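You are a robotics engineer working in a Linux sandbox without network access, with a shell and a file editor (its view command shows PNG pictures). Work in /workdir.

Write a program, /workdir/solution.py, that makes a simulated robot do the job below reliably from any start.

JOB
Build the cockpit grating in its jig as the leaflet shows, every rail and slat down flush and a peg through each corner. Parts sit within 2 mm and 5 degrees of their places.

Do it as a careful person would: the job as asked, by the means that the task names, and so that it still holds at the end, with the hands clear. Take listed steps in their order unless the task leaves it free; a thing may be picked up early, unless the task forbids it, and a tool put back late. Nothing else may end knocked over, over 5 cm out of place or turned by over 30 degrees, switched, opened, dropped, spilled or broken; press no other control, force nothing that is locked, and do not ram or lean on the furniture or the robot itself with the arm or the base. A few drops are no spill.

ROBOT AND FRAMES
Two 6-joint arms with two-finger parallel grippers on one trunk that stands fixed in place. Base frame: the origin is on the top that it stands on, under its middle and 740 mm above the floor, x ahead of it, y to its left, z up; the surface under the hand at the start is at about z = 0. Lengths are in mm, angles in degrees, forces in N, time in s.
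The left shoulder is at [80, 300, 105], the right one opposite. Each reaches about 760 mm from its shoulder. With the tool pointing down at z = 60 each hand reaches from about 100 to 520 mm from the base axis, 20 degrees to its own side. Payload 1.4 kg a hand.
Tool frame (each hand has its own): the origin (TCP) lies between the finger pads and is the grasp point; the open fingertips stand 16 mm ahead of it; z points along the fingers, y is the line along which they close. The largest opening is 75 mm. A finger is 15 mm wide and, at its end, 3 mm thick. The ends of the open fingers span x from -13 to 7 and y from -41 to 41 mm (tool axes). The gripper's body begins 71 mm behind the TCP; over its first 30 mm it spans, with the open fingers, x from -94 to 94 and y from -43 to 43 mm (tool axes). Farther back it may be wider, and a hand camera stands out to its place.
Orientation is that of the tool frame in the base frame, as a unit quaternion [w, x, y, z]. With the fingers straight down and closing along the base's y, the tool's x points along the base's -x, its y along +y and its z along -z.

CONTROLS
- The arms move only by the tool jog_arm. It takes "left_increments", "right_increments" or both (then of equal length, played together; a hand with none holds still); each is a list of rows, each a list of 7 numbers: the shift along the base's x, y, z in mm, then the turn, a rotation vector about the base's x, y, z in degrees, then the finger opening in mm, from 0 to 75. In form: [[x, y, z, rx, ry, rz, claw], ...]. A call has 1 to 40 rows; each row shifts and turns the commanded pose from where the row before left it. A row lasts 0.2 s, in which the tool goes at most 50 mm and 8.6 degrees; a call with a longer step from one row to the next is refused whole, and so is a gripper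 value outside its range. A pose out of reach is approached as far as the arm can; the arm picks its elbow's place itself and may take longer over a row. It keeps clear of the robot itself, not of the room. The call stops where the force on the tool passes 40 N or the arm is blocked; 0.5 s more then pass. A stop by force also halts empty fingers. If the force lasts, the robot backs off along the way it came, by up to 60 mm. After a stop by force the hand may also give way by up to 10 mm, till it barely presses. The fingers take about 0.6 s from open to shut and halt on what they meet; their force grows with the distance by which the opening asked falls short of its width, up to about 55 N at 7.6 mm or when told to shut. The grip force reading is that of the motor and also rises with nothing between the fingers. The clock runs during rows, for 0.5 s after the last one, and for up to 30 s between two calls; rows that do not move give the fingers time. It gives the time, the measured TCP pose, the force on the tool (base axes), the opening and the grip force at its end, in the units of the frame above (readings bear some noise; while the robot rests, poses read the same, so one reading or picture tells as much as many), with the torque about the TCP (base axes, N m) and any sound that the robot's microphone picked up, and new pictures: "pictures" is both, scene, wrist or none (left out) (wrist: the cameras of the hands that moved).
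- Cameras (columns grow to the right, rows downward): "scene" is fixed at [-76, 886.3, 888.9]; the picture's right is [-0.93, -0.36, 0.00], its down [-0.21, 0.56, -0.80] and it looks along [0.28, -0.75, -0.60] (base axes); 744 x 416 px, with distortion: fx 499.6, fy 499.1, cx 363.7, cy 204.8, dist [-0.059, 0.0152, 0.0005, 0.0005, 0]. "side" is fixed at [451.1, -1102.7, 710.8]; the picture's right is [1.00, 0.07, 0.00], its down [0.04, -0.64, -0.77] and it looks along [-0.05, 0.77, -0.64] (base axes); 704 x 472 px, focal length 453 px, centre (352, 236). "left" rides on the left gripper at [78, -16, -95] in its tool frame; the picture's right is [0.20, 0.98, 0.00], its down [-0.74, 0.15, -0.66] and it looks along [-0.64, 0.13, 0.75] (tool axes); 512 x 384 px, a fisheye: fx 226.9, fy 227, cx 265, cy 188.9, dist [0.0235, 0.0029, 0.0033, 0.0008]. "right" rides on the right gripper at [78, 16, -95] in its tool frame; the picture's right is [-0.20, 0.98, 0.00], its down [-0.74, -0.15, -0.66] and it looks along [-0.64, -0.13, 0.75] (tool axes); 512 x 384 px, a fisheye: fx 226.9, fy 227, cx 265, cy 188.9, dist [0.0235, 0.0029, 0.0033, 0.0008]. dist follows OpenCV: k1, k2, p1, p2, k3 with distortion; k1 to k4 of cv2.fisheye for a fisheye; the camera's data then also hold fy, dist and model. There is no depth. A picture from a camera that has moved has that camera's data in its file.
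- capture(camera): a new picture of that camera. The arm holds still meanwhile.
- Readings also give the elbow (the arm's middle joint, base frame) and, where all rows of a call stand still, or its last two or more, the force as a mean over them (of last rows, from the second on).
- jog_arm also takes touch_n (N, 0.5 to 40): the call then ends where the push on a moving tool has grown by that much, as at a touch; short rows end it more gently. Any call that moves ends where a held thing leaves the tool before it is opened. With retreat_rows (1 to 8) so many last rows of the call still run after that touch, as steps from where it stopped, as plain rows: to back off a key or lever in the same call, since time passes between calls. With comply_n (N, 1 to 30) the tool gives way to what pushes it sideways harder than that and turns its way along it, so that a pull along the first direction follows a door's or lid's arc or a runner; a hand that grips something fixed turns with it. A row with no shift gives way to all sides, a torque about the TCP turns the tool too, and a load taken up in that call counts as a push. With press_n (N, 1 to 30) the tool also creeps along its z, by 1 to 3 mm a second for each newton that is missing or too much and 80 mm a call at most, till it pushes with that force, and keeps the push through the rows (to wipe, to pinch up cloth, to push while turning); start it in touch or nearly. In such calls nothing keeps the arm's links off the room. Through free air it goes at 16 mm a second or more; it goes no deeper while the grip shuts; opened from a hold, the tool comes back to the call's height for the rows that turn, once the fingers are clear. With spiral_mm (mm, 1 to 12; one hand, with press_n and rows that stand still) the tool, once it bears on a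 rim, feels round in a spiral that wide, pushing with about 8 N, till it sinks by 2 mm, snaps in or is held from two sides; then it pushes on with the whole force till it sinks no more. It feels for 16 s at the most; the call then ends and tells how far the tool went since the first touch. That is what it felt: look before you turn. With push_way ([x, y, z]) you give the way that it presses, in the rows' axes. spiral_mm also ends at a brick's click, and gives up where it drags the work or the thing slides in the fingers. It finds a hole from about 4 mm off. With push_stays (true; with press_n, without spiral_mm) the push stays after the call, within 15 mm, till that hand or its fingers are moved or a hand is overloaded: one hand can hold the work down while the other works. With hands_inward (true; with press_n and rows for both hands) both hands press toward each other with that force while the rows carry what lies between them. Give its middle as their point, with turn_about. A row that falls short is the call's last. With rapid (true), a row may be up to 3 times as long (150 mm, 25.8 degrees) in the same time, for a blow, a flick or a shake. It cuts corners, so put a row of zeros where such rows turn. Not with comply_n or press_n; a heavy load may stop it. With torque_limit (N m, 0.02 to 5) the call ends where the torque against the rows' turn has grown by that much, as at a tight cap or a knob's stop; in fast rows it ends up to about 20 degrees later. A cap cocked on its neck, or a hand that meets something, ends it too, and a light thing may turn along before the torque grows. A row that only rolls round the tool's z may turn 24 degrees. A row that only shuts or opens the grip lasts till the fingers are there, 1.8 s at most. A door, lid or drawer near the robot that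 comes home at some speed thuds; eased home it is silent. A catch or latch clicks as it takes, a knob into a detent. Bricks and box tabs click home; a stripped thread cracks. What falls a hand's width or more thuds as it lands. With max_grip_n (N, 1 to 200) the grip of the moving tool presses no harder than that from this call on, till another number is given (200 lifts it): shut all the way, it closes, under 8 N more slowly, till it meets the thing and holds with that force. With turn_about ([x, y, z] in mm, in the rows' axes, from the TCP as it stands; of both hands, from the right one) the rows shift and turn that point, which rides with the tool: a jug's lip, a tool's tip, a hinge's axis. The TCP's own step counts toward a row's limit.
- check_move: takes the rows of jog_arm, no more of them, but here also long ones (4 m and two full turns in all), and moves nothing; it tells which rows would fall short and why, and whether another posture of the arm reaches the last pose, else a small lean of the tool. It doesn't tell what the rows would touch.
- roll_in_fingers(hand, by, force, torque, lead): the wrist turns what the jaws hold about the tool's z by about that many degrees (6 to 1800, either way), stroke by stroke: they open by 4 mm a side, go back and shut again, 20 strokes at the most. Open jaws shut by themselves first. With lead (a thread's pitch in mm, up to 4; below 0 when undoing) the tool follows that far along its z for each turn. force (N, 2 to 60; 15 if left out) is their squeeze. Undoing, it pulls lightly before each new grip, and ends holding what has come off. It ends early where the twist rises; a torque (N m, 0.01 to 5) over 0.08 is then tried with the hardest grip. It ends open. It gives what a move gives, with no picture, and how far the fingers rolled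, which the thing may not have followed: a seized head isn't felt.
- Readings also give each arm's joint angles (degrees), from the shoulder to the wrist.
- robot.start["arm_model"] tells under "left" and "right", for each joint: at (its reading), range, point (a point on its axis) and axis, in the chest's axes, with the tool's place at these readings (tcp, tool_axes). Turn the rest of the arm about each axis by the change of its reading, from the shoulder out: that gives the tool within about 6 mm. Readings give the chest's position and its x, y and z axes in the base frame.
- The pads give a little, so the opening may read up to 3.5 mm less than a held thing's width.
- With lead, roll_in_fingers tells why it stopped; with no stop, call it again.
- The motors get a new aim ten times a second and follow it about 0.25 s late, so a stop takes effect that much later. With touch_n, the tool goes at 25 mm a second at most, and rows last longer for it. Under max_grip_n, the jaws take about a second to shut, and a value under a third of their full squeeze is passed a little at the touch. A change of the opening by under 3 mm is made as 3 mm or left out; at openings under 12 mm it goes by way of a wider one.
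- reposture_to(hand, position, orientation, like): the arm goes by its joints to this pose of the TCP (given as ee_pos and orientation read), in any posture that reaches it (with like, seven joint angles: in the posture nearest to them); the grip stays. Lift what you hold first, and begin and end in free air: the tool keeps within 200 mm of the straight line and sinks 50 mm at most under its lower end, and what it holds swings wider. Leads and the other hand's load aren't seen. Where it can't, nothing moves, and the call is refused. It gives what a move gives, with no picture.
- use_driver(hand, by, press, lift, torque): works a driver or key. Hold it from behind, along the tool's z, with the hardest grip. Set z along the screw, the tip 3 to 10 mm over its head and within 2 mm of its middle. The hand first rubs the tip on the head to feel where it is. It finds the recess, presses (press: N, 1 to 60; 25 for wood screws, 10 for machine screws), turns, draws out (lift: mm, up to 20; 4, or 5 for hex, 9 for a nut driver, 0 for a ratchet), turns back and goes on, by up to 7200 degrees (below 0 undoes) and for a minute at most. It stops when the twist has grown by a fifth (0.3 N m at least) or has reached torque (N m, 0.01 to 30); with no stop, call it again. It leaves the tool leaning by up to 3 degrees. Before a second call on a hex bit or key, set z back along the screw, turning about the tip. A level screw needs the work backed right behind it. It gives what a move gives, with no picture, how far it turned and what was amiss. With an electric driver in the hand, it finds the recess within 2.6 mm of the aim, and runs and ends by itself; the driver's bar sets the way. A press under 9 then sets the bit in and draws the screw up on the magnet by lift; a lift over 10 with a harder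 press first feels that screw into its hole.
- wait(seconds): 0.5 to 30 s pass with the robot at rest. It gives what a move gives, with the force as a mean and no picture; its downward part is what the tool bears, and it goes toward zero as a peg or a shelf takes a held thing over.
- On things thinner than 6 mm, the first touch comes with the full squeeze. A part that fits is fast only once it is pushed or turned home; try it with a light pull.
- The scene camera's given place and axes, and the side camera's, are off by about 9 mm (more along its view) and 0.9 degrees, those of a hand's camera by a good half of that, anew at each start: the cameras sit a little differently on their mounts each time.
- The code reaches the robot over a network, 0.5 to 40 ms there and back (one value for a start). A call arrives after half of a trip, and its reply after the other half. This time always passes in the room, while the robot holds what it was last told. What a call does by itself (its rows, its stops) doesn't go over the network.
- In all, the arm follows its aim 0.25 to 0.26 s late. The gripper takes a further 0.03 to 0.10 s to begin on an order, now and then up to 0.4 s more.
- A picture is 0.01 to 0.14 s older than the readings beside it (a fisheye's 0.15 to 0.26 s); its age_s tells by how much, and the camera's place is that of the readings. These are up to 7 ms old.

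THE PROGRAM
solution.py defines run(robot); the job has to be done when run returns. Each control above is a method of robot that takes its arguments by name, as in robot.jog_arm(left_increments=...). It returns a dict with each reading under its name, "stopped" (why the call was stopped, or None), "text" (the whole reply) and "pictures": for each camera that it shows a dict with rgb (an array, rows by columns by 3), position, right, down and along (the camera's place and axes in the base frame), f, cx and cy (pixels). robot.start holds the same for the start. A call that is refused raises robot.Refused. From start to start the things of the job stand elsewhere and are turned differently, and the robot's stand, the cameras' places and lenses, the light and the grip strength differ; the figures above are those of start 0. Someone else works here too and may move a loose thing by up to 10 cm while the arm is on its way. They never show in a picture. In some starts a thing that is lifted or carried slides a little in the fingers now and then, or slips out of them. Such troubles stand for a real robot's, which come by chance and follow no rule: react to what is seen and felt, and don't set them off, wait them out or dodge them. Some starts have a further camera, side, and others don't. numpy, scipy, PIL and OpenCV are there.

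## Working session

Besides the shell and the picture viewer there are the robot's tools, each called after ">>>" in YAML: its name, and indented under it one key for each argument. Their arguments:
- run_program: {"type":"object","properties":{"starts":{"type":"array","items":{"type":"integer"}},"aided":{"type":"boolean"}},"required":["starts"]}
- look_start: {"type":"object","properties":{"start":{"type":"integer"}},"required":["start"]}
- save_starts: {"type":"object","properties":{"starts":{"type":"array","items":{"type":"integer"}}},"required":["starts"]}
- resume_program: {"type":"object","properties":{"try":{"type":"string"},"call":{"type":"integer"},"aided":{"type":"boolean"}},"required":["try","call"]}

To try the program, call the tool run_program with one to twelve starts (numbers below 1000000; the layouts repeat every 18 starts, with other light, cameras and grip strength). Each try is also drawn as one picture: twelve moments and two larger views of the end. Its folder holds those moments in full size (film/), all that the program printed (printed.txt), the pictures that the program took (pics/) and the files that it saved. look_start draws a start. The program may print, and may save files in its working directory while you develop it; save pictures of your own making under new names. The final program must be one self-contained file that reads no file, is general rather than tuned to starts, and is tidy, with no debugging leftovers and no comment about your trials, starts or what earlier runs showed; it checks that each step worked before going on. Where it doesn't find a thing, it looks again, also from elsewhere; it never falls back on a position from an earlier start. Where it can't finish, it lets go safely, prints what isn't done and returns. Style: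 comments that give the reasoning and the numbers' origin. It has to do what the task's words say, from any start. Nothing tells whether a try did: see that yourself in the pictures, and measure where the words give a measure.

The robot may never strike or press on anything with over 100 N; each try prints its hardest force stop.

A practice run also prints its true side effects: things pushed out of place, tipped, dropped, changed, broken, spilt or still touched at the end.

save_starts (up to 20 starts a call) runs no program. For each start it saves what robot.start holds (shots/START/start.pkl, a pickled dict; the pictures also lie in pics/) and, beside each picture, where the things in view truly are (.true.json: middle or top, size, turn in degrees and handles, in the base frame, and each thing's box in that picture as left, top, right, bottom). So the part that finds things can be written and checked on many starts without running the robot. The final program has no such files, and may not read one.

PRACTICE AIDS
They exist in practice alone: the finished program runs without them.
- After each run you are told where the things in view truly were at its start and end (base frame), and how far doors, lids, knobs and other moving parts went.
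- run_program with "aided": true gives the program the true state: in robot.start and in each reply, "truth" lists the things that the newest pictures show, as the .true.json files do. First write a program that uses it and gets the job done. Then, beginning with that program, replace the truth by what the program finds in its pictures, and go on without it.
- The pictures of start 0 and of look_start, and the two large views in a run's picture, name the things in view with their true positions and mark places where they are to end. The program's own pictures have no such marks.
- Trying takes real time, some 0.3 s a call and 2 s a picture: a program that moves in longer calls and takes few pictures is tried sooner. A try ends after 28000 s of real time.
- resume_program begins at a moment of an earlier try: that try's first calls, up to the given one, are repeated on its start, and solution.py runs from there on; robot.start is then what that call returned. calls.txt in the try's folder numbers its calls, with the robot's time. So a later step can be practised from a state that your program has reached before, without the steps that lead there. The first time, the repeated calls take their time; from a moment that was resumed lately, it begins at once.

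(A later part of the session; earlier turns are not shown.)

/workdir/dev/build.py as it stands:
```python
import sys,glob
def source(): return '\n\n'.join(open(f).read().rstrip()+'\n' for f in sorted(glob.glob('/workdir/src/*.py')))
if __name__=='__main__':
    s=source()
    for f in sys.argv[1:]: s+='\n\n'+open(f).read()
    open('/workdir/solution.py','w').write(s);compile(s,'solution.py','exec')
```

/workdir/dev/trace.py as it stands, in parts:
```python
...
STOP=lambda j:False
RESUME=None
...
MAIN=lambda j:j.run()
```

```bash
cat > src/65_fitting.py <<'EOF'
# ---------------------------------------------------------------- how a part is worked into its seat
# The joints have under half a millimetre of play and no lead-in, and the arm is good to one or
# two. So a part comes down tilted and a little to one side, till its low edge hangs in the opening;
# is pushed across till that edge meets the wall; and is levelled against the wall.
# A step is the part's x, y, z, roll and pitch from its seat, the force on it, and the rows it takes.

ASIDE, PRESS, SHOVE = 4.0, 4.0, 6.0


def into_corner(ends, sides, roll, pitch):
    """For a bar whose ends meet their walls at the height `ends`, and then its sides at `sides`."""
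    return [(ASIDE, ASIDE, ends, roll, -pitch, 0, 0, -PRESS, 3),
            (0, ASIDE, ends - 2, roll, -pitch, -SHOVE, 0, -PRESS, 4),
            (0, ASIDE, sides + 1, roll, 0, -0.6 * SHOVE, 0, -PRESS, 4),
            (0, 0, sides, roll, 0, 0, -SHOVE, -PRESS, 4),
            (0, 0, sides - 3, 0, 0, 0, -SHOVE, -PRESS, 4),
            (0, 0, 0, 0, 0, 0, -0.4 * SHOVE, -6, 3)]


def wiggle(height, sideways, down):
    """Press, with a sideways force that goes round, to free what hangs on an edge."""
    return [(0, 0, height, 0, 0, sideways * np.cos(a), sideways * np.sin(a), -down, 2) for a in np.arange(5) * np.pi / 2]


STOP_HEIGHT, HALF = STOP_TOP - BOARD_TOP, BAR_HEIGHT / 2
FITTING = {
    LONG_RAIL: into_corner(STOP_HEIGHT, STOP_HEIGHT, 7, 1),
    SHORT_RAIL: into_corner(HALF, STOP_HEIGHT, 0, 1.5),
    BEARER: into_corner(BAR_HEIGHT, HALF, 8, 1.5),
    # A slat finds the bearers' notches first, and then slides along in them till its own notches drop over the bearers.
    SLAT: [(ASIDE, ASIDE, BAR_HEIGHT, 8, 0, 0, 0, -PRESS, 3),
           (ASIDE, 0, BAR_HEIGHT - 1, 8, 0, 0, -SHOVE, -PRESS, 4),
           (ASIDE, 0, BAR_HEIGHT - 4, 0, 0, 0, -SHOVE, -PRESS, 4),
           (ASIDE, 0, HALF + 3, 0, -3, 0, -0.3 * SHOVE, -PRESS, 3),
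           (0, 0, HALF + 2, 0, -3, -SHOVE, 0, -PRESS, 6),
           (0, 0, HALF - 3, 0, 0, -0.6 * SHOVE, 0, -PRESS, 4),
           (0, 0, 0, 0, 0, 0, 0, -6, 3)],
    PEG: [(3.5, 0, BAR_HEIGHT - 0.5, 0, -13, 0, 0, -PRESS, 3),
          (0, 0, BAR_HEIGHT - 1, 0, -13, -4, 0, -PRESS, 4),
          (0, 0, BAR_HEIGHT - 4, 0, 0, -3, 0, -PRESS, 5),
          (0, 0, HALF, 0, 0, 0, 0, -PRESS, 3)]}


def fitting_steps(kind, along, across):
    """Offsets from the seat, forces and rows, mirrored by these two signs; the first is where the part touches down."""
    steps = FITTING[kind] + (wiggle(6, 4, 5) if kind == PEG else wiggle(0, 4, 9)) + [(0, 0, 0, 0, 0, 0, 0, -5, 2)]
    steps = np.array(steps) * [along, across, 1, across, along, along, across, 1, 1]
    return [(pose(rot_y(step[4] * DEG) @ rot_x(step[3] * DEG), step[:3]), step[5:8], int(step[8])) for step in steps]
EOF
cat > src/70_job.py <<'EOF'
# ---------------------------------------------------------------- the job

HOVER = 55.0                       # over a grip or a seat: the highest thing, a seated peg, stands 46 mm high
OUTWARD = {"left": 1, "right": -1}


def parked(hand):
    """Folded and turned away from the other arm's work."""
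    return np.array([80 * OUTWARD[hand], -10, 10, -10, 0, 0]) * DEG


class Job:
    """Does one step at a time, always the one that the scene as last seen calls for."""

    def __init__(self, robot):
        self.robot, self.scene = robot, Scene()
        self.arms = {hand: Arm(robot, self.scene.calibrations[hand]) for hand in HANDS}
        self.planner = Planner(self.scene)
        # Places where something went missing or couldn't be made out.
        self.leads = []
        self.trip, self.active, self.surveys = None, None, 0
        self.finger_pictures = {hand: [robot.start["pictures"][hand]["rgb"]] for hand in HANDS}

    # ------------------------------------------------------------ moving

    def rise(self, arm):
        """Go straight up till fingers and load are above all that stands on the bench."""
        points = apply(arm.hold, arm.load.thing.box) if arm.load else TIP[None]
        height = HOVER + 5 - apply(arm.tool, points)[:, 2].min()
        if height > 8:
            start = arm.tool
            arm.follow([arm.joints(arm.raised(start, share * height)) for share in (0.2, 0.4, 0.7, 1)], 14)

    def travel(self, arm, goal, claw=None):
        if self.active not in (None, arm):
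            self.park(self.active)
        self.active = arm
        self.rise(arm)
        arm.drift = np.eye(4)
        opening = arm.opening if claw is None else max(claw, arm.opening)
        arm.follow(Room(self.scene).route(arm, goal, opening / 2), claw=claw)

    def park(self, arm):
        self.travel(arm, parked(arm.hand))
        self.active = None

    # ------------------------------------------------------------ looking

    def look(self, arm, slack=1.0):
        """Learn from a picture. Parts that should be plain to see but aren't are given up, to be sought anew."""
        view = arm.view()
        learnt = self.scene.observe(view, arm.load, slack=slack) or self.scene.observe(view, arm.load, 4, 3 * slack)
        arm.drift = view.T @ inverse(arm.calibration.camera(arm.q, arm.way)) if learnt else np.eye(4)
        for thing in self.scene.of_kind(*SEATS) if view.edges else ():
            share, count = view.edges.agreement(thing)
            if share < 0.3 and count > (12 if thing.kind == PEG else 30) and view.sight_of(thing) > 0.6 and thing.seat is None:
                self.lose(thing)
        return view

    def lose(self, thing):
        self.leads.append(thing.centre)
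        self.scene.remove(thing)

    def look_before_acting(self, arm):
        self.look(arm)
        if self.leads:
            raise Mishap("something has been moved")

    def learn_fingers(self, arm):
        """Tie the camera to the fingers, once pictures against different backgrounds show both tips."""
        pictures = self.finger_pictures[arm.hand]
        arm.grip(75)
        view = arm.view()
        pictures.append(view.rgb)
        tips = find_fingertips(pictures, view.lens, arm.calibration.mount(), arm.opening) if len(pictures) > 2 else None
        if tips is not None:
            self.scene.learn_mount(arm.hand, view.lens, tips, arm.opening)
            del self.finger_pictures[arm.hand]

    def sweep(self, arm):
        """Eight pictures straight down from 350 mm, round the arm's base; each survey takes them from other places."""
        views, out, offset = [], OUTWARD[arm.hand], (0, 15, -15)[self.surveys % 3]
        for side, turn in ((1, 85), (1, 40), (1, -5), (1, -50), (-1, -45), (-1, 0), (-1, 45), (-1, 90)):
            q = np.array([(turn + offset) * out, 10, -8, -6, 36 * side * out, -90 * side * out]) * DEG
            if self.scene.bench is None:
                arm.follow([q])
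            else:
                self.travel(arm, q)
            if arm.hand in self.finger_pictures and len(views) >= 2:
                self.learn_fingers(arm)
            # Shut fingers hide far less.
            if arm.claw:
                arm.grip(0)
            views.append(arm.view())
        return views

    def first_survey(self):
        """Before anything is known, the arms move only high above the bench."""
        scene, views = self.scene, []
        for arm in self.arms.values():
            arm.follow([np.r_[arm.q[0], np.array([10, -8, -6]) * DEG, arm.q[4:]], parked(arm.hand)])
        for arm in self.arms.values():
            views += self.sweep(arm)
            arm.follow([parked(arm.hand)])
        self.surveys += 1
        for view in views:
            view.reset()
        calibrate_on_jig(scene, views)
        if scene.jig:
            for view in sorted(views, key=lambda view: -view.sight_of(scene.jig)):
                scene.observe(view, tries=2)
            for view in views:
                view.reset()
            find_leaflet(scene, views)
            find_bench(scene, views)
            self.leads = find_parts(scene, views)
            # Each part, seen from several sides, improves the calibration far from the jig.
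            for view in views:
                scene.observe(view)

    def survey(self):
        views = [view for arm in self.arms.values() for view in self.sweep(arm)]
        self.surveys += 1
        for view in views:
            self.scene.observe(view, tries=2)
        if self.scene.absent(LEAFLET):
            find_leaflet(self.scene, views)
        self.leads = find_parts(self.scene, views)

    def inspect(self, place):
        """Look for absent parts round a place, from one side after another."""
        views = []
        for hand, q in self.planner.viewpoints(place * [1, 1, 0], 3):
            self.travel(self.arms[hand], q, claw=0)
            views.append(self.look(self.arms[hand]))
            if len(views) > 1:
                find_parts(self.scene, views)
                if not any(map(self.scene.absent, SEATS)):
                    break

    # ------------------------------------------------------------ handling

    def fetch(self, trip):
        arm, thing = self.arms[trip.hand], trip.thing

        def goal():
            return thing.T @ trip.turn @ trip.grip

        def opening():
            costs, gaps = Room(self.scene, thing).rate(arm.hand, goal()[None], trip.width)
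            if not np.isfinite(costs[0]):
                raise Mishap("there is less room for the hand than it seemed")
            return trip.width + 2 * gaps[0]

        self.travel(arm, arm.calibration.joints(arm.raised(goal(), HOVER)), opening())
        self.look_before_acting(arm)
        arm.glide(arm.raised(goal(), 26), 15, within=3)
        self.look_before_acting(arm)
        claw = opening()
        if claw != arm.claw:
            arm.grip(claw)
        # The fingers' gap is what the hand may be off by as it passes the part's top.
        arm.glide(arm.raised(goal(), 20), 8, within=(claw - trip.width) / 5)
        arm.glide(goal(), 7, within=1.3)
        if arm.miss(goal()) > 4:
            raise Mishap("the fingers were held up")
        arm.grip(0)
        # The pads give by up to 3.5 mm.
        if not -4 < arm.opening - trip.width < 3:
            arm.grip(claw)
            self.scene.loosen(thing, ON_THE_BENCH * 2)
            raise Mishap("the grip missed")
        # The squeeze has centred the part and squared it with the pads.
        planned = inverse(trip.grip)
        twist = twist_between(planned, inverse(arm.tool) @ thing.T @ trip.turn, TIP) * [0, 1, 0, 1, 0, 1]
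        self.scene.remove(thing)
        self.trip, arm.load = trip, Load(thing, arm.calibration.mount(), motion(twist, TIP) @ planned, trip.width)
        self.rise(arm)
        self.look(arm)

    def deliver(self, arm):
        choice = self.planner.destination(arm, self.trip, [*self.leads, *self.trip.shun])
        if not choice:
            places, values, _ = self.planner.onward(Room(self.scene), arm.load.thing.kind, 900, True)
            self.trip = self.trip._replace(places=places, values=np.minimum(values, 50))
            choice = self.planner.destination(arm, self.trip, self.leads)
        if not choice:
            raise Mishap("there is no place for the part")
        place, gap, number = choice
        if number is None:
            self.set_down(arm, place, gap)
        else:
            self.put_in(arm, place, gap, number)

    def bring(self, arm, place):
        self.travel(arm, arm.calibration.joints(arm.raised(place @ inverse(arm.hold), HOVER)))
        self.look(arm)

    def let_go(self, arm, gap, T, doubt):
        """Open the fingers on a part that then rests about at T, and look at it from above."""
        thing, width = arm.load.thing, arm.load.width
        arm.relax()
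        arm.load, thing.T = None, T
        self.scene.add(thing, doubt)
        arm.grip(width + 2 * gap)
        self.rise(arm)
        self.look(arm)

    def set_down(self, arm, place, gap):
        known = len(self.leads)
        self.bring(arm, place)
        if len(self.leads) > known:
            raise Mishap("something has been moved")
        tool, thing = place @ inverse(arm.hold), arm.load.thing
        arm.glide(arm.raised(tool, 8), 14, within=3)
        arm.work([(shift(z=-1) @ tool, apply(tool, TIP), (0, 0, force), 3) for force in (0, -1.5)])
        T = shift(*((arm.tool @ arm.hold)[:2, 3] - place[:2, 3])) @ place
        self.let_go(arm, gap, T, ON_THE_BENCH)

    def misfit(self, thing, number):
        """How far a part's corners are from their places in a seat: the most sideways, and the most upward."""
        turns = GRIPS[thing.kind].turns
        points = thing.box * [0, 0, 1] if thing.kind == PEG else thing.box
        offsets = apply(inverse(self.scene.jig.T) @ thing.T, points) - apply(SEATS[thing.kind][number] @ turns, points)
        offset = offsets[np.abs(offsets).sum((1, 2)).argmin()]
        return np.abs(offset[:, :2]).max(), offset[:, 2].max()

    def mirrors(self, arm, place):
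        """The signs with which to try the fitting, those first that suit the grip and the arm's reach."""
        kind = arm.load.thing.kind
        # A short rail has a wall only on its inner side till it is nearly down.
        signs = list(itertools.product((1, -1), (-1,) if kind in (SHORT_RAIL, PEG) else (1, -1)))

        def cost(mirror):
            tools = np.array([place @ offset for offset, _, _ in fitting_steps(kind, *mirror)]) @ inverse(arm.hold)
            q = arm.calibration.joints(tools)
            head = np.nan_to_num(room.headroom(arm.hand, q, tools, arm.opening / 2)).min()
            # With the low end on the grip's side, the press has less leverage to pivot the part in the fingers.
            leverage = kind != PEG and mirror[0] * apply(inverse(arm.hold), TIP)[0] > 0
            return 2 * ramp(joint_room(q).min(), 10 * DEG, 0) + 3 * ramp(head, 10, 0) + leverage

        room = Room(self.scene)
        return sorted(signs, key=cost)

    def work_in(self, arm, place, mirror):
        steps, thing = fitting_steps(arm.load.thing.kind, *mirror), arm.load.thing
        # The tilted part's low corner hangs below its middle.
        touch = steps[0][0]
        dip = -(thing.box @ touch[:3, :3].T)[:, 2].min()

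        def tool(offset):
            return place @ offset @ inverse(arm.hold)

        arm.glide(arm.raised(tool(touch), dip + 10), 12, within=2.5)
        self.look(arm)
        arm.glide(arm.raised(tool(touch), dip + 3), 6, within=1.3)
        steps = [(touch, np.zeros(3), 3), *steps]
        arm.work([(tool(offset), (place @ offset)[:3, 3], place[:3, :3] @ force, rows) for offset, force, rows in steps])

    def put_in(self, arm, place, gap, number):
        thing = arm.load.thing
        place = shift(z=(self.scene.jig.T @ SEATS[thing.kind][number])[2, 3] - min(apply(place, thing.box)[:, 2])) @ place
        jig = self.scene.jig.T
        self.bring(arm, place)
        for mirror in (self.mirrors(arm, place) * 2)[:4]:
            self.work_in(arm, self.scene.jig.T @ inverse(jig) @ place, mirror)
            # Under strain the joints' play puts the hand some millimetres off its readings.
            self.look(arm, slack=6)
            sideways, high = self.misfit(thing, number)
            # The fingertips meet the rail before a peg is quite down.
            if sideways < 3 and high < (7 if thing.kind == PEG else 3.5):
                break
            arm.relax()
            arm.drift = np.eye(4)
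            self.rise(arm)
        else:
            self.planner.failures.append((arm.hand, place @ inverse(arm.hold)))
            self.trip.values[:len(self.trip.seats)] = np.inf
            raise Mishap("the part doesn't go in")
        self.let_go(arm, gap, self.scene.jig.T @ inverse(jig) @ place, spread(0.7, [1, 1, 2]))
        if thing in self.scene.things:
            self.accept(thing, number)

    def accept(self, thing, number):
        """Count a part as seated if it is seen flush; the jig's play is then all that it can be off by."""
        sideways, high = self.misfit(thing, number)
        if sideways < 2.5 and high < 1.8:
            thing.seat = number
            seats = self.scene.jig.T @ SEATS[thing.kind][number] @ GRIPS[thing.kind].turns
            thing.T = seats[np.abs((seats - thing.T) * [50, 50, 50, 1]).sum((1, 2)).argmin()]
            self.scene.tie(thing, self.scene.jig, spread([0.05, 0.05, 0.15], [0.3, 0.3, 0.1]))

    def swing(self, push):
        """Hook a bar with the shut fingers and draw one end of it round, so that it can be gripped."""
        arm, thing = self.arms[push.hand], push.thing
        self.travel(arm, arm.calibration.joints(arm.raised(thing.T @ push.tools[0], HOVER)), claw=0)
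        self.look_before_acting(arm)
        arm.glide(arm.raised(thing.T @ push.tools[0], 22), 12, within=3)
        self.look_before_acting(arm)
        tools = thing.T @ push.tools
        arm.glide(arm.raised(tools[0], 5), 7, within=2.5)
        thing.T = push.end
        self.lose(thing)
        # Pressing harder than 2 N rolls the bar over.
        arm.work([(T, apply(T, TIP), (0, 0, -1.0), 4) for T in tools])
        arm.glide(arm.raised(blend(tools[-1], tools[-2], 0.5), 12), 8)

    # ------------------------------------------------------------ the whole

    def unseated(self, kind):
        return [thing for thing in self.scene.of_kind(kind) if thing.seat is None]

    def advance(self, kind):
        """Bring one part of this kind nearer to its seat. False if there is no way to."""
        things, planner = self.unseated(kind), self.planner
        ways = (lambda: planner.trip(things), lambda: planner.trip(things, 12 * DEG, seating=False),
                lambda: kind != PEG and planner.push(things), lambda: planner.clearing(things),
                lambda: planner.trip(things, 22 * DEG, seating=False))
        plan = next(filter(None, (way() for way in ways)), None) if things else None
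        if isinstance(plan, Trip):
            self.fetch(plan)
        elif plan:
            self.swing(plan)
        return bool(plan)

    def step(self):
        """Do what is next. False when all is done or nothing more can be."""
        scene = self.scene
        absent = any(map(scene.absent, SEATS))
        kind = next(filter(self.planner.open_seats, SEATS), None)
        if not scene.jig:
            self.first_survey()
            return self.surveys < 3 or scene.jig
        if self.active and self.active.load:
            self.deliver(self.active)
        elif self.leads:
            place = self.leads.pop()
            if absent:
                self.inspect(place)
        elif not kind:
            return False
        elif absent and self.surveys < 2 or not self.advance(kind):
            if not scene.absent(kind) or self.surveys > 5:
                return False
            self.survey()
        return True

    def recover(self):
        """After a mishap: note a dropped part, and keep the next plan from repeating the same move."""
        arm = self.active
        if arm and arm.load and arm.opening < arm.load.width - 5:
            self.leads.append(apply(arm.tool @ arm.hold, arm.load.thing.middle))
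            arm.load = None
        elif arm and not self.leads:
            self.planner.failures.append((arm.hand, arm.tool))

    def run(self):
        # The job takes about 40 steps when nothing goes wrong.
        for _ in range(160):
            try:
                if not self.step():
                    break
            except (Mishap, self.robot.Refused):
                self.recover()
        if self.active:
            self.park(self.active)
        left = [f"{len(self.planner.open_seats(kind))} x {kind}" for kind in SEATS if self.planner.open_seats(kind)]
        print("Not done: " + ", ".join(left) if left else "The grating is built.")


def run(robot):
    Job(robot).run()
EOF
python - <<'EOF'
p='/workdir/src/40_scene.py';s=open(p).read()
s=s.replace('''    def doubt(self, thing):
''','''    def tie(self, thing, anchor, doubt):
        """Take it that the thing is where it is believed to be, relative to another, within this much."""
        ride = np.eye(len(self.P))
        lever = np.block([[np.eye(3), np.zeros((3, 3))], [np.cross(np.eye(3), thing.centre - anchor.centre).T, np.eye(3)]])
        ride[self.span(thing)] = lever @ ride[self.span(anchor)]
        self.P = ride @ self.P @ ride.T
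        self.loosen(thing, doubt)

    def doubt(self, thing):
''');open(p,'w').write(s)
EOF
cat > dev/trace.py <<'EOF'
# ---- development tracer (not part of the solution)
import pickle,time,os,traceback,resource
np.set_printoptions(precision=1,suppress=True,linewidth=220)
def P(*a):
    with open('out.txt','a') as f: print(*a,file=f)
def show(T): return '[%.1f %.1f %.1f|%.1f %.1f %.1f]'%(*T[:3,3],*(rot_vector(T[:3,:3])/DEG))
def nm(t): return ''.join(w[0] for w in t.kind.split())+'(%d,%d)'%tuple(t.centre[:2])
class Counter:
    def __init__(s,robot,n=0): s.r=robot;s.n=n;s.start=robot.start;s.Refused=robot.Refused;s.truth=robot.start.get('truth');s.t=robot.start.get('time_s',0);s.worst=0
    def __getattr__(s,k):
        f=getattr(s.r,k)
        def g(**kw):
            o=f(**kw);s.n+=1;s.t=o.get('time_s',s.t)
            if o.get('truth'): s.truth=o['truth']
            if o.get('stopped') or re.search('reach|meet|thud|heard|sound|left the',o.get('text','')): P('   !!',s.n,o.get('stopped'),'|',re.findall(r'[^\n]*(?:reach|meet|thud|heard|sound|left the)[^\n]*',o['text'])[:2])
            return o
        return g
def overlay(view,s=1.5):
    m=view.edges;im=cv2.resize(view.rgb[:,:,::-1],None,fx=s,fy=s,interpolation=cv2.INTER_CUBIC)
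    if m is not None:
        for (u,v),w,e in zip(m.uv,m.weight,m.telling):
            cv2.circle(im,(int((u+.5)*s*8-4),int((v+.5)*s*8-4)),6,(0,255,0) if w>.3 else (0,0,255) if e else (255,0,0),-1,cv2.LINE_AA,3)
    return im
def freeze(j):
    th=lambda t:(t.kind,t.T,t.seat)
    return dict(n=j.robot.n,P=j.scene.P,cal={h:c.values for h,c in j.scene.calibrations.items()},things=[th(t) for t in j.scene.things],bench=j.scene.bench,
        arms={h:{**{k:v for k,v in vars(a).items() if k not in('robot','calibration','load','reply')},'reply':{k:v for k,v in a.reply.items() if k!='pictures'}} for h,a in j.arms.items()},
        load=j.active and j.active.load and {**vars(j.active.load),'thing':th(j.active.load.thing)},trip=j.trip and tuple(j.trip)[1:],active=j.active and j.active.hand,
        job={k:v for k,v in vars(j).items() if k not in('robot','scene','arms','planner','trip','active')},failures=j.planner.failures)
def thaw(j,d):
    def th(k,T,seat): t=Thing(k,T);t.seat=seat;return t
    j.robot.n=d['n'];j.scene.P=d['P'];j.scene.bench=d['bench'];j.scene.things=[th(*t) for t in d['things']];vars(j).update(d['job']);j.planner.failures=d['failures']
    for h in HANDS: j.scene.calibrations[h].values=d['cal'][h];vars(j.arms[h]).update(d['arms'][h])
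    j.active=d['active'] and j.arms[d['active']]
    if d['load']: l=j.active.load=Load.__new__(Load);vars(l).update(d['load']);l.thing=th(*l.thing)
    j.trip=d['trip'] and Trip(d['load'] and l.thing,*d['trip'])
def wrap(cls,name,before=None,after=None):
    f=getattr(cls,name)
    def g(s,*a,**k):
        if before: before(s,*a,**k)
        o=f(s,*a,**k)
        if after: after(s,o,*a,**k)
        return o
    setattr(cls,name,g)
def at(j): return '#%d t%d'%(j.robot.n,j.robot.t)
def saw(j,v,arm,slack=1):
    d=twist_between(np.eye(4),arm.drift,v.eye);e=v.edges
    low=[nm(t)+'%.2f/%d'%e.agreement(t) for t in e.things if e.agreement(t)[1]>10 and e.agreement(t)[0]<.55] if e else 'NO EDGES'
    P('    look',j.robot.n,'drift %.2f %.1f'%(np.linalg.norm(d[:3])/DEG,np.linalg.norm(d[3:])),('hold '+show(arm.hold@j.trip.grip)+' %.2f/%d'%e.agreement(arm.load.thing)) if arm.load and e else '',low or '')
    if arm.load and getattr(j,'_place',None) is not None and slack==1 and (inverse(j._place)@arm.load.thing.T)[2,3]<45: P('      at',show(inverse(j._place)@arm.load.thing.T))
    if slack>1 and arm.load: P('      END',show(inverse(j._place)@arm.load.thing.T),'F',arm.reply[arm.hand+'_contact_force'])
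    cv2.imwrite('o%04d.jpg'%j.robot.n,overlay(v),[cv2.IMWRITE_JPEG_QUALITY,80])
wrap(Job,'look',after=saw)
def fetching(j,t):
    j._place=None;G=t.grip;T=t.thing.T@t.turn@G
    P(at(j),'FETCH',nm(t.thing),t.hand,'tip',apply(G,TIP),'tilt %.0f'%(np.arccos(-T[2,2])/DEG),'askew %.0f'%(np.arcsin(T[2,1])/DEG),'spots',len(t.places)-len(t.seats),'q',(j.arms[t.hand].calibration.joints(T)/DEG).round())
wrap(Job,'fetch',fetching)
wrap(Job,'set_down',lambda j,a,p,g:P(at(j),'SETDOWN',show(p),g))
wrap(Job,'put_in',lambda j,a,p,g,n:P(at(j),'PUTIN',a.load.thing.kind,n,'gap',g,'q',(a.joints(p@inverse(a.hold))/DEG).round()))
def working(j,a,p,m): j._place=p;P('  ',at(j),'WORK',m)
wrap(Job,'work_in',working)
def accepted(j,t,n):
    c=min([k for k in j.robot.truth if k['name']==t.kind],key=lambda k:np.linalg.norm(k['centre']-t.centre),default=None) if j.robot.truth else None
    P('  ',at(j),'ACCEPT?',nm(t),np.array(j.misfit(t,n)),('truth',c['centre'],c['tilt'],c['foot_top_z']) if c else '')
wrap(Job,'accept',accepted)
wrap(Job,'swing',lambda j,p:P(at(j),'SWING',nm(p.thing),round(heading(p.thing.T)/DEG),p.hand,'to',show(p.end),'tilt',(np.arccos(-(p.thing.T@p.tools)[:,2,2])/DEG).round()))
wrap(Job,'lose',lambda j,t:P('  ',at(j),'LOST',nm(t)))
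wrap(Job,'inspect',lambda j,p:P(at(j),'INSPECT',p),lambda j,o,p:P('    absent',{k:j.scene.absent(k) for k in KIT if j.scene.absent(k)},'last',[nm(t)+show(t.T) for t in j.scene.things[-1:]]))
for _n in('first_survey','survey'): wrap(Job,_n,after=lambda j,o:P(at(j),'SURVEYED absent',{k:j.scene.absent(k) for k in KIT if j.scene.absent(k)},'leads',np.round(j.leads).tolist(),'fingers',list(j.finger_pictures)))
wrap(Job,'recover',lambda j:P('  ',at(j),'MISHAP',traceback.format_exc().strip().split('\n')[-1][-150:]))
def glided(a,o,T,stride=0,within=np.inf):
    if within<2: P('    glide miss %.1f'%a.miss(T),end_note(a,T))
def end_note(a,T): return show(inverse(T)@a.tool) if a.miss(T)>2 else ''
wrap(Arm,'glide',after=glided)
wrap(Arm,'grip',after=lambda a,o,c:c==0 and a.opening>3 and P('    gripped',a.opening))
def stepping(j):
    pickle.dump(freeze(j),open('state_%d.pkl'%j.robot.n,'wb'))
    if STOP(j): raise KeyboardInterrupt
STOP=lambda j:False
RESUME=None
wrap(Job,'step',stepping)
def run(robot):
    if RESUME: 
        d=pickle.load(open('/workdir/runs/'+RESUME,'rb'));robot.start={**pickle.load(open('/workdir/shots/0/start.pkl','rb'))}
    j=Job(Counter(robot))
    if RESUME: thaw(j,d)
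    if 'MOCK' in globals(): MOCK.job=j
    try: MAIN(j)
    except KeyboardInterrupt: print('stopped by tracer')
    except Exception: P(traceback.format_exc());raise
    P(at(j),'END cpu %d mem %d'%(time.process_time(),resource.getrusage(resource.RUSAGE_SELF).ru_maxrss/1024),'open',{k:j.planner.open_seats(k) for k in SEATS if j.planner.open_seats(k)})
MAIN=lambda j:j.run()
EOF
python - <<'EOF'
p='/workdir/dev/mock.py';s=open(p).read()
a=s.index("        s.things=[Thing(t['name']");b=s.index("        s.cal={h:")
s=s[:a]+'''        th,s.bench=pickle.load(open(f'/workdir/dev/world_{n%18}.pkl','rb'));s.things=[Thing(k,T) for k,T in th]
        if n==7: s.things.append(Thing(PEG,shift(740,-413)))
        for t in s.things:
            if t.kind==LEAFLET: t.T=pose(rot_z(heading(t.T)),t.T[:3,3]*[1,1,0])@LEAFLET_LEAN
'''+s[b:]
s=s.replace("im=PALETTE[cast(s.things,T[:3,3],rays)[1]].reshape(H,W,3).astype(np.float32)","""d,c,o=cast(s.things,T[:3,3],rays);im=PALETTE[c];at=T[:3,3]+rays*d[:,None]
        im[(o<0)&((at[:,:2]<s.bench.min(0)-8)|(at[:,:2]>s.bench.max(0)+8)).any(1)]=70;im=im.reshape(H,W,3).astype(np.float32)""")
s=s.replace("f=np.array([.3,.9,.7,.6,.4,.45])*DEG*s.rng.uniform(.85,1.15,6)","f=np.array([.18,.65,.42,.3,.28,.25])*DEG*s.rng.uniform(.8,1.2,6)")
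s=s.replace("q=np.clip(s.q[h],aim-f,aim+f)\n","q=np.clip(s.q[h],aim-f,aim+f)\n                if s.pin is not None: q=s.pin\n")
s=s.replace("s.warn=set()","s.warn=set();s.pin=None")
s=s.replace("q=q if q2 is None else q2","q=q if np.isnan(q2).any() else q2")
s=s.replace("for k,T in G['SEATS'] if k==t.kind for a","for T in G['SEATS'][t.kind] for a").replace("np.abs(S-t.T).sum())","np.abs(S-t.T)[:,3].sum()+np.abs(S-t.T).sum())")
s=s.replace("    G['run'](m)","""    W=Arm.work
    def work(a,steps):
        # no walls here: land on the last pose
        T,p=steps[-1][:2]
        if not a.load:
            t=min([t for t in m.things if t.kind in BARS],key=lambda t:t.distance(apply(steps[0][0],TIP)[None])[0]);t.T=m.job._end
        m.pin=a.joints(T);W(a,steps);m.pin=None;a.aim=a.q.copy();m.cmd[a.hand]=forward(a.hand,a.q)
    Arm.work=work
    G['wrap'](Job,'swing',lambda j,p:setattr(j,'_end',p.end))
    G['run'](m)""")
open(p,'w').write(s)
EOF
python dev/build.py dev/trace.py && timeout 560 python dev/mock.py 0 2>&1 | tail -20; head -50 dev/mockrun/out.txt | cut -c1-200
```

```text
MOCK hit 809 right cross slat [ 743. -490.   10.]
MOCK hit 811 right cross slat [ 743. -490.   10.]
The grating is built.
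mock done: calls 855 pics 199 sim s 1110 real 163
#50 t71 SURVEYED absent {} leads [] fingers []
#50 t71 FETCH lr(359,-22) right tip [29.5 -0.   4.2] tilt 0 askew -0 spots 0 q [ 42.  35.  -9. -24.   0. -39.]
    look 52 drift 0.15 0.3  ['l(675,-123)0.24/16']
    look 54 drift 0.08 0.1  ['l(675,-123)0.34/17']
    glide miss 0.8 
    gripped 31.0
    look 59 drift 0.08 0.4 hold [0.2 0.2 -1.0|-0.3 0.1 0.4] 0.93/111 ['l(675,-123)0.48/21']
#59 t82 PUTIN long rail 0 gap 9.0 q [ 32.  31.  -4. -25.  -0. -31.]
    look 61 drift 0.08 0.3 hold [0.1 0.1 -0.7|-0.4 0.0 0.4] 0.94/117 ['l(675,-123)0.49/44']
   #61 t83 WORK (-1, 1)
    look 64 drift 0.15 0.5 hold [0.0 0.1 -0.5|-0.4 0.1 0.4] 0.95/119 ['l(675,-123)0.48/40']
      at [-4.7 4.3 22.3|6.7 1.1 -0.0]
    glide miss 2.5 [0.7 0.8 -1.4|-0.1 -0.3 -0.0]
    look 70 drift 0.46 1.3 hold [0.0 0.1 -0.5|-0.4 0.0 0.4] 0.94/119 ['l(675,-123)0.34/37', 'cp(542,-649)0.55/17']
      END [-0.0 1.3 0.6|0.1 -0.0 -0.0] F [0, 0, 0]
    look 74 drift 0.25 0.7  
   #74 t101 ACCEPT? lr(389,-93) [0.1 0.1] 
#74 t101 FETCH lr(393,48) right tip [-25.5   0.    4.5] tilt 10 askew 0 spots 0 q [ 48.  47. -29. -22.  -8. -51.]
    look 76 drift 0.16 0.3  ['cp(542,-649)0.47/12']
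    look 81 drift 0.09 0.2  ['cp(542,-649)0.37/14']
    glide miss 3.6 [-2.0 -0.4 -3.0|-0.3 -0.4 0.3]
    gripped 31.0
    look 89 drift 0.08 0.3 hold [2.4 0.3 3.2|0.2 0.5 0.4] 0.96/154 ['cp(542,-649)0.53/14']
#89 t116 PUTIN long rail 1 gap 9.0 q [  5.   9.  23. -41.  -1.  -4.]
    look 91 drift 0.09 0.4 hold [2.3 0.3 3.3|0.2 0.5 0.4] 0.95/153 ['l(675,-123)0.49/140']
   #91 t119 WORK (1, 1)
    look 93 drift 0.05 0.4 hold [2.2 0.3 3.4|0.2 0.4 0.4] 0.96/153 ['l(675,-123)0.45/126']
      at [4.1 4.1 20.6|7.0 -1.0 0.1]
    glide miss 0.8 
    look 96 drift 0.51 1.0 hold [2.2 0.3 3.4|0.2 0.4 0.4] 0.95/150 
      END [0.0 1.4 0.3|0.1 -0.0 0.2] F [0, 0, 0]
    look 100 drift 0.09 0.4  
   #100 t132 ACCEPT? lr(388,-273) [ 0.1 -0. ] 
#100 t132 FETCH sr(304,-478) right tip [-25.5   0.    4.5] tilt 10 askew 0 spots 0 q [-34.   8.  28. -39.  -9. -59.]
    look 102 drift 0.10 0.2  
    look 104 drift 0.06 0.2  
    glide miss 0.7 
    gripped 31.0
    look 109 drift 0.11 0.2 hold [0.9 0.3 -0.2|0.2 0.0 0.4] 0.95/139 
#109 t142 PUTIN short rail 1 gap 9.0 q [ 14.  48. -34. -14.  10.  77.]
    look 111 drift 0.04 0.3 hold [0.8 0.3 -0.1|0.2 0.1 0.4] 0.94/140 
   #111 t149 WORK (1, -1)
    look 113 drift 0.06 0.2 hold [0.9 0.3 -0.1|0.2 0.1 0.4] 0.95/135 
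      at [1.6 -3.5 22.1|0.3 -1.5 -0.3]
    glide miss 4.0 [2.2 0.1 3.2|-0.4 -0.0 0.3]
    look 119 drift 0.27 1.9 hold [0.9 0.3 -0.2|0.2 0.1 0.4] 0.94/124 
      END [2.0 0.1 1.5|-0.3 -0.0 0.2] F [0, 0, 0]
    look 123 drift 0.14 1.2  
   #123 t166 ACCEPT? sr(520,-184) [ 0.2 -0. ] 
#123 t166 FETCH sr(158,-481) right tip [12.5  0.   4.2] tilt 0 askew -0 spots 0 q [-57.   3.  35. -36.   0.  16.]
```

>>> run_program:
  starts: [0,12,1]
  aided: true

```text
start 0: the program ran to its end; ended at 418 s after 260 calls; force stops 0; side effects: none; picture: runs/024_start0/film.png
truly, at the start (base frame, mm): long rail middle [365.0, -28.0, 10.0], turned -177.0 degrees; long rail middle [399.0, 43.0, 10.0], turned -4.0 degrees; short rail middle [165.0, -489.0, 10.0], turned -41.0 degrees; short rail middle [312.0, -486.0, 10.0], turned -94.0 degrees; corner peg middle [218.0, -277.0, 17.0], turned -162.0 degrees; corner peg middle [394.0, -623.0, 17.0], turned 140.0 degrees; corner peg middle [243.0, -615.0, 17.0], turned 78.0 degrees; corner peg middle [552.0, -656.0, 17.0], turned -15.0 degrees; long bearer middle [495.0, 136.0, 10.0], turned 7.0 degrees; long bearer middle [483.0, 202.0, 10.0], turned 3.0 degrees; long bearer middle [319.0, 312.0, 10.0], turned -177.0 degrees; cross slat middle [753.0, -488.0, 10.0], turned 78.0 degrees; cross slat middle [440.0, -700.0, 10.0], turned 20.0 degrees; cross slat middle [450.0, -422.0, 10.0], turned -81.0 degrees; cross slat middle [529.0, -407.0, 10.0], turned 91.0 degrees; cross slat middle [386.0, -466.0, 10.0], turned 81.0 degrees
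truly, at the end (base frame, mm): long rail middle [394.0, -100.0, 22.0], turned 180.0 degrees; long rail middle [395.0, -280.0, 22.0], turned 0.0 degrees; short rail middle [263.0, -189.0, 22.0], turned -90.0 degrees; short rail middle [527.0, -191.0, 22.0], turned 90.0 degrees; corner peg middle [263.0, -279.0, 29.0], turned -166.0 degrees; corner peg middle [527.0, -100.0, 29.0], turned -151.0 degrees; corner peg middle [526.0, -281.0, 29.0], turned 163.0 degrees; corner peg middle [263.0, -99.0, 29.0], turned 48.0 degrees; long bearer middle [495.0, 136.0, 10.0], turned 7.0 degrees; long bearer middle [483.0, 202.0, 10.0], turned 3.0 degrees; long bearer middle [319.0, 312.0, 10.0], turned -177.0 degrees; cross slat middle [753.0, -488.0, 10.0], turned 78.0 degrees; cross slat middle [440.0, -700.0, 10.0], turned 20.0 degrees; cross slat middle [450.0, -422.0, 10.0], turned -81.0 degrees; cross slat middle [529.0, -407.0, 10.0], turned 91.0 degrees; cross slat middle [386.0, -466.0, 10.0], turned 81.0 degrees
Not done: 1 x corner peg, 3 x long bearer, 5 x cross slat

start 12: the program ran to its end; ended at 745 s after 425 calls; force stops 0; side effects: none; picture: runs/024_start12/film.png
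truly, at the start (base frame, mm): long rail middle [357.0, -25.0, 10.0], turned 173.0 degrees; long rail middle [395.0, 44.0, 10.0], turned 0.0 degrees; short rail middle [139.0, -524.0, 10.0], turned -160.0 degrees; short rail middle [313.0, -459.0, 10.0], turned 90.0 degrees; corner peg middle [374.0, -328.0, 17.0], turned -37.0 degrees; corner peg middle [238.0, -384.0, 17.0], turned 79.0 degrees; corner peg middle [667.0, -527.0, 17.0], turned 132.0 degrees; corner peg middle [417.0, -383.0, 17.0], turned 118.0 degrees; long bearer middle [413.0, 115.0, 10.0], turned -4.0 degrees; long bearer middle [270.0, 315.0, 10.0], turned -25.0 degrees; long bearer middle [357.0, 204.0, 10.0], turned 0.0 degrees; cross slat middle [368.0, -441.0, 10.0], turned -94.0 degrees; cross slat middle [467.0, -388.0, 11.0], turned 81.0 degrees; cross slat middle [538.0, -693.0, 10.0], turned -180.0 degrees; cross slat middle [515.0, -445.0, 10.0], turned -90.0 degrees; cross slat middle [587.0, -465.0, 10.0], turned -78.0 degrees
truly, at the end (base frame, mm): long rail middle [395.0, -100.0, 22.0], turned -180.0 degrees; long rail middle [395.0, -281.0, 22.0], turned 0.0 degrees; short rail middle [527.0, -189.0, 22.0], turned 90.0 degrees; short rail middle [263.0, -191.0, 22.0], turned -90.0 degrees; corner peg middle [263.0, -101.0, 29.0], turned 16.0 degrees; corner peg middle [286.0, -360.0, 6.0], turned 96.0 degrees; corner peg middle [528.0, -99.0, 29.0], turned -168.0 degrees; corner peg middle [527.0, -280.0, 29.0], turned -162.0 degrees; long bearer middle [413.0, 115.0, 10.0], turned -4.0 degrees; long bearer middle [270.0, 315.0, 10.0], turned -25.0 degrees; long bearer middle [357.0, 204.0, 10.0], turned 0.0 degrees; cross slat middle [368.0, -441.0, 10.0], turned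 -94.0 degrees; cross slat middle [467.0, -388.0, 11.0], turned 81.0 degrees; cross slat middle [538.0, -693.0, 10.0], turned -180.0 degrees; cross slat middle [515.0, -445.0, 10.0], turned -90.0 degrees; cross slat middle [587.0, -465.0, 10.0], turned -78.0 degrees
Not done: 2 x corner peg, 3 x long bearer, 5 x cross slat

start 1: the program ran to its end; ended at 459 s after 272 calls; force stops 1, the hardest at 49 N; side effects: grating peg is still touched; picture: runs/024_start1/film.png
truly, at the start (base frame, mm): long rail middle [342.0, -27.0, 10.0], turned 180.0 degrees; long rail middle [321.0, 54.0, 10.0], turned 171.0 degrees; short rail middle [160.0, -504.0, 10.0], turned 162.0 degrees; short rail middle [204.0, -332.0, 10.0], turned 83.0 degrees; corner peg middle [550.0, -457.0, 17.0], turned -19.0 degrees; corner peg middle [514.0, -336.0, 17.0], turned 97.0 degrees; corner peg middle [440.0, -316.0, 17.0], turned 110.0 degrees; corner peg middle [568.0, -692.0, 17.0], turned -111.0 degrees; long bearer middle [479.0, 313.0, 10.0], turned -171.0 degrees; long bearer middle [337.0, 155.0, 10.0], turned 4.0 degrees; long bearer middle [361.0, 216.0, 10.0], turned 1.0 degrees; cross slat middle [363.0, -396.0, 11.0], turned -100.0 degrees; cross slat middle [442.0, -441.0, 10.0], turned -101.0 degrees; cross slat middle [250.0, -641.0, 10.0], turned -158.0 degrees; cross slat middle [504.0, -454.0, 10.0], turned -90.0 degrees; cross slat middle [611.0, -495.0, 10.0], turned 86.0 degrees
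truly, at the end (base frame, mm): long rail middle [395.0, -280.0, 22.0], turned 0.0 degrees; long rail middle [395.0, -100.0, 22.0], turned 180.0 degrees; short rail middle [264.0, -190.0, 22.0], turned -90.0 degrees; short rail middle [527.0, -190.0, 22.0], turned 90.0 degrees; corner peg middle [527.0, -100.0, 29.0], turned 16.0 degrees; corner peg middle [527.0, -280.0, 29.0], turned 125.0 degrees; corner peg middle [263.0, -280.0, 29.0], turned 108.0 degrees; corner peg middle [105.0, -501.0, 161.0], turned -179.0 degrees; long bearer middle [479.0, 313.0, 10.0], turned -171.0 degrees; long bearer middle [337.0, 155.0, 10.0], turned 4.0 degrees; long bearer middle [361.0, 216.0, 10.0], turned 1.0 degrees; cross slat middle [363.0, -396.0, 11.0], turned -100.0 degrees; cross slat middle [442.0, -441.0, 10.0], turned -101.0 degrees; cross slat middle [250.0, -641.0, 10.0], turned -158.0 degrees; cross slat middle [504.0, -454.0, 10.0], turned -90.0 degrees; cross slat middle [611.0, -495.0, 10.0], turned 86.0 degrees
Not done: 1 x corner peg, 3 x long bearer, 5 x cross slat
```

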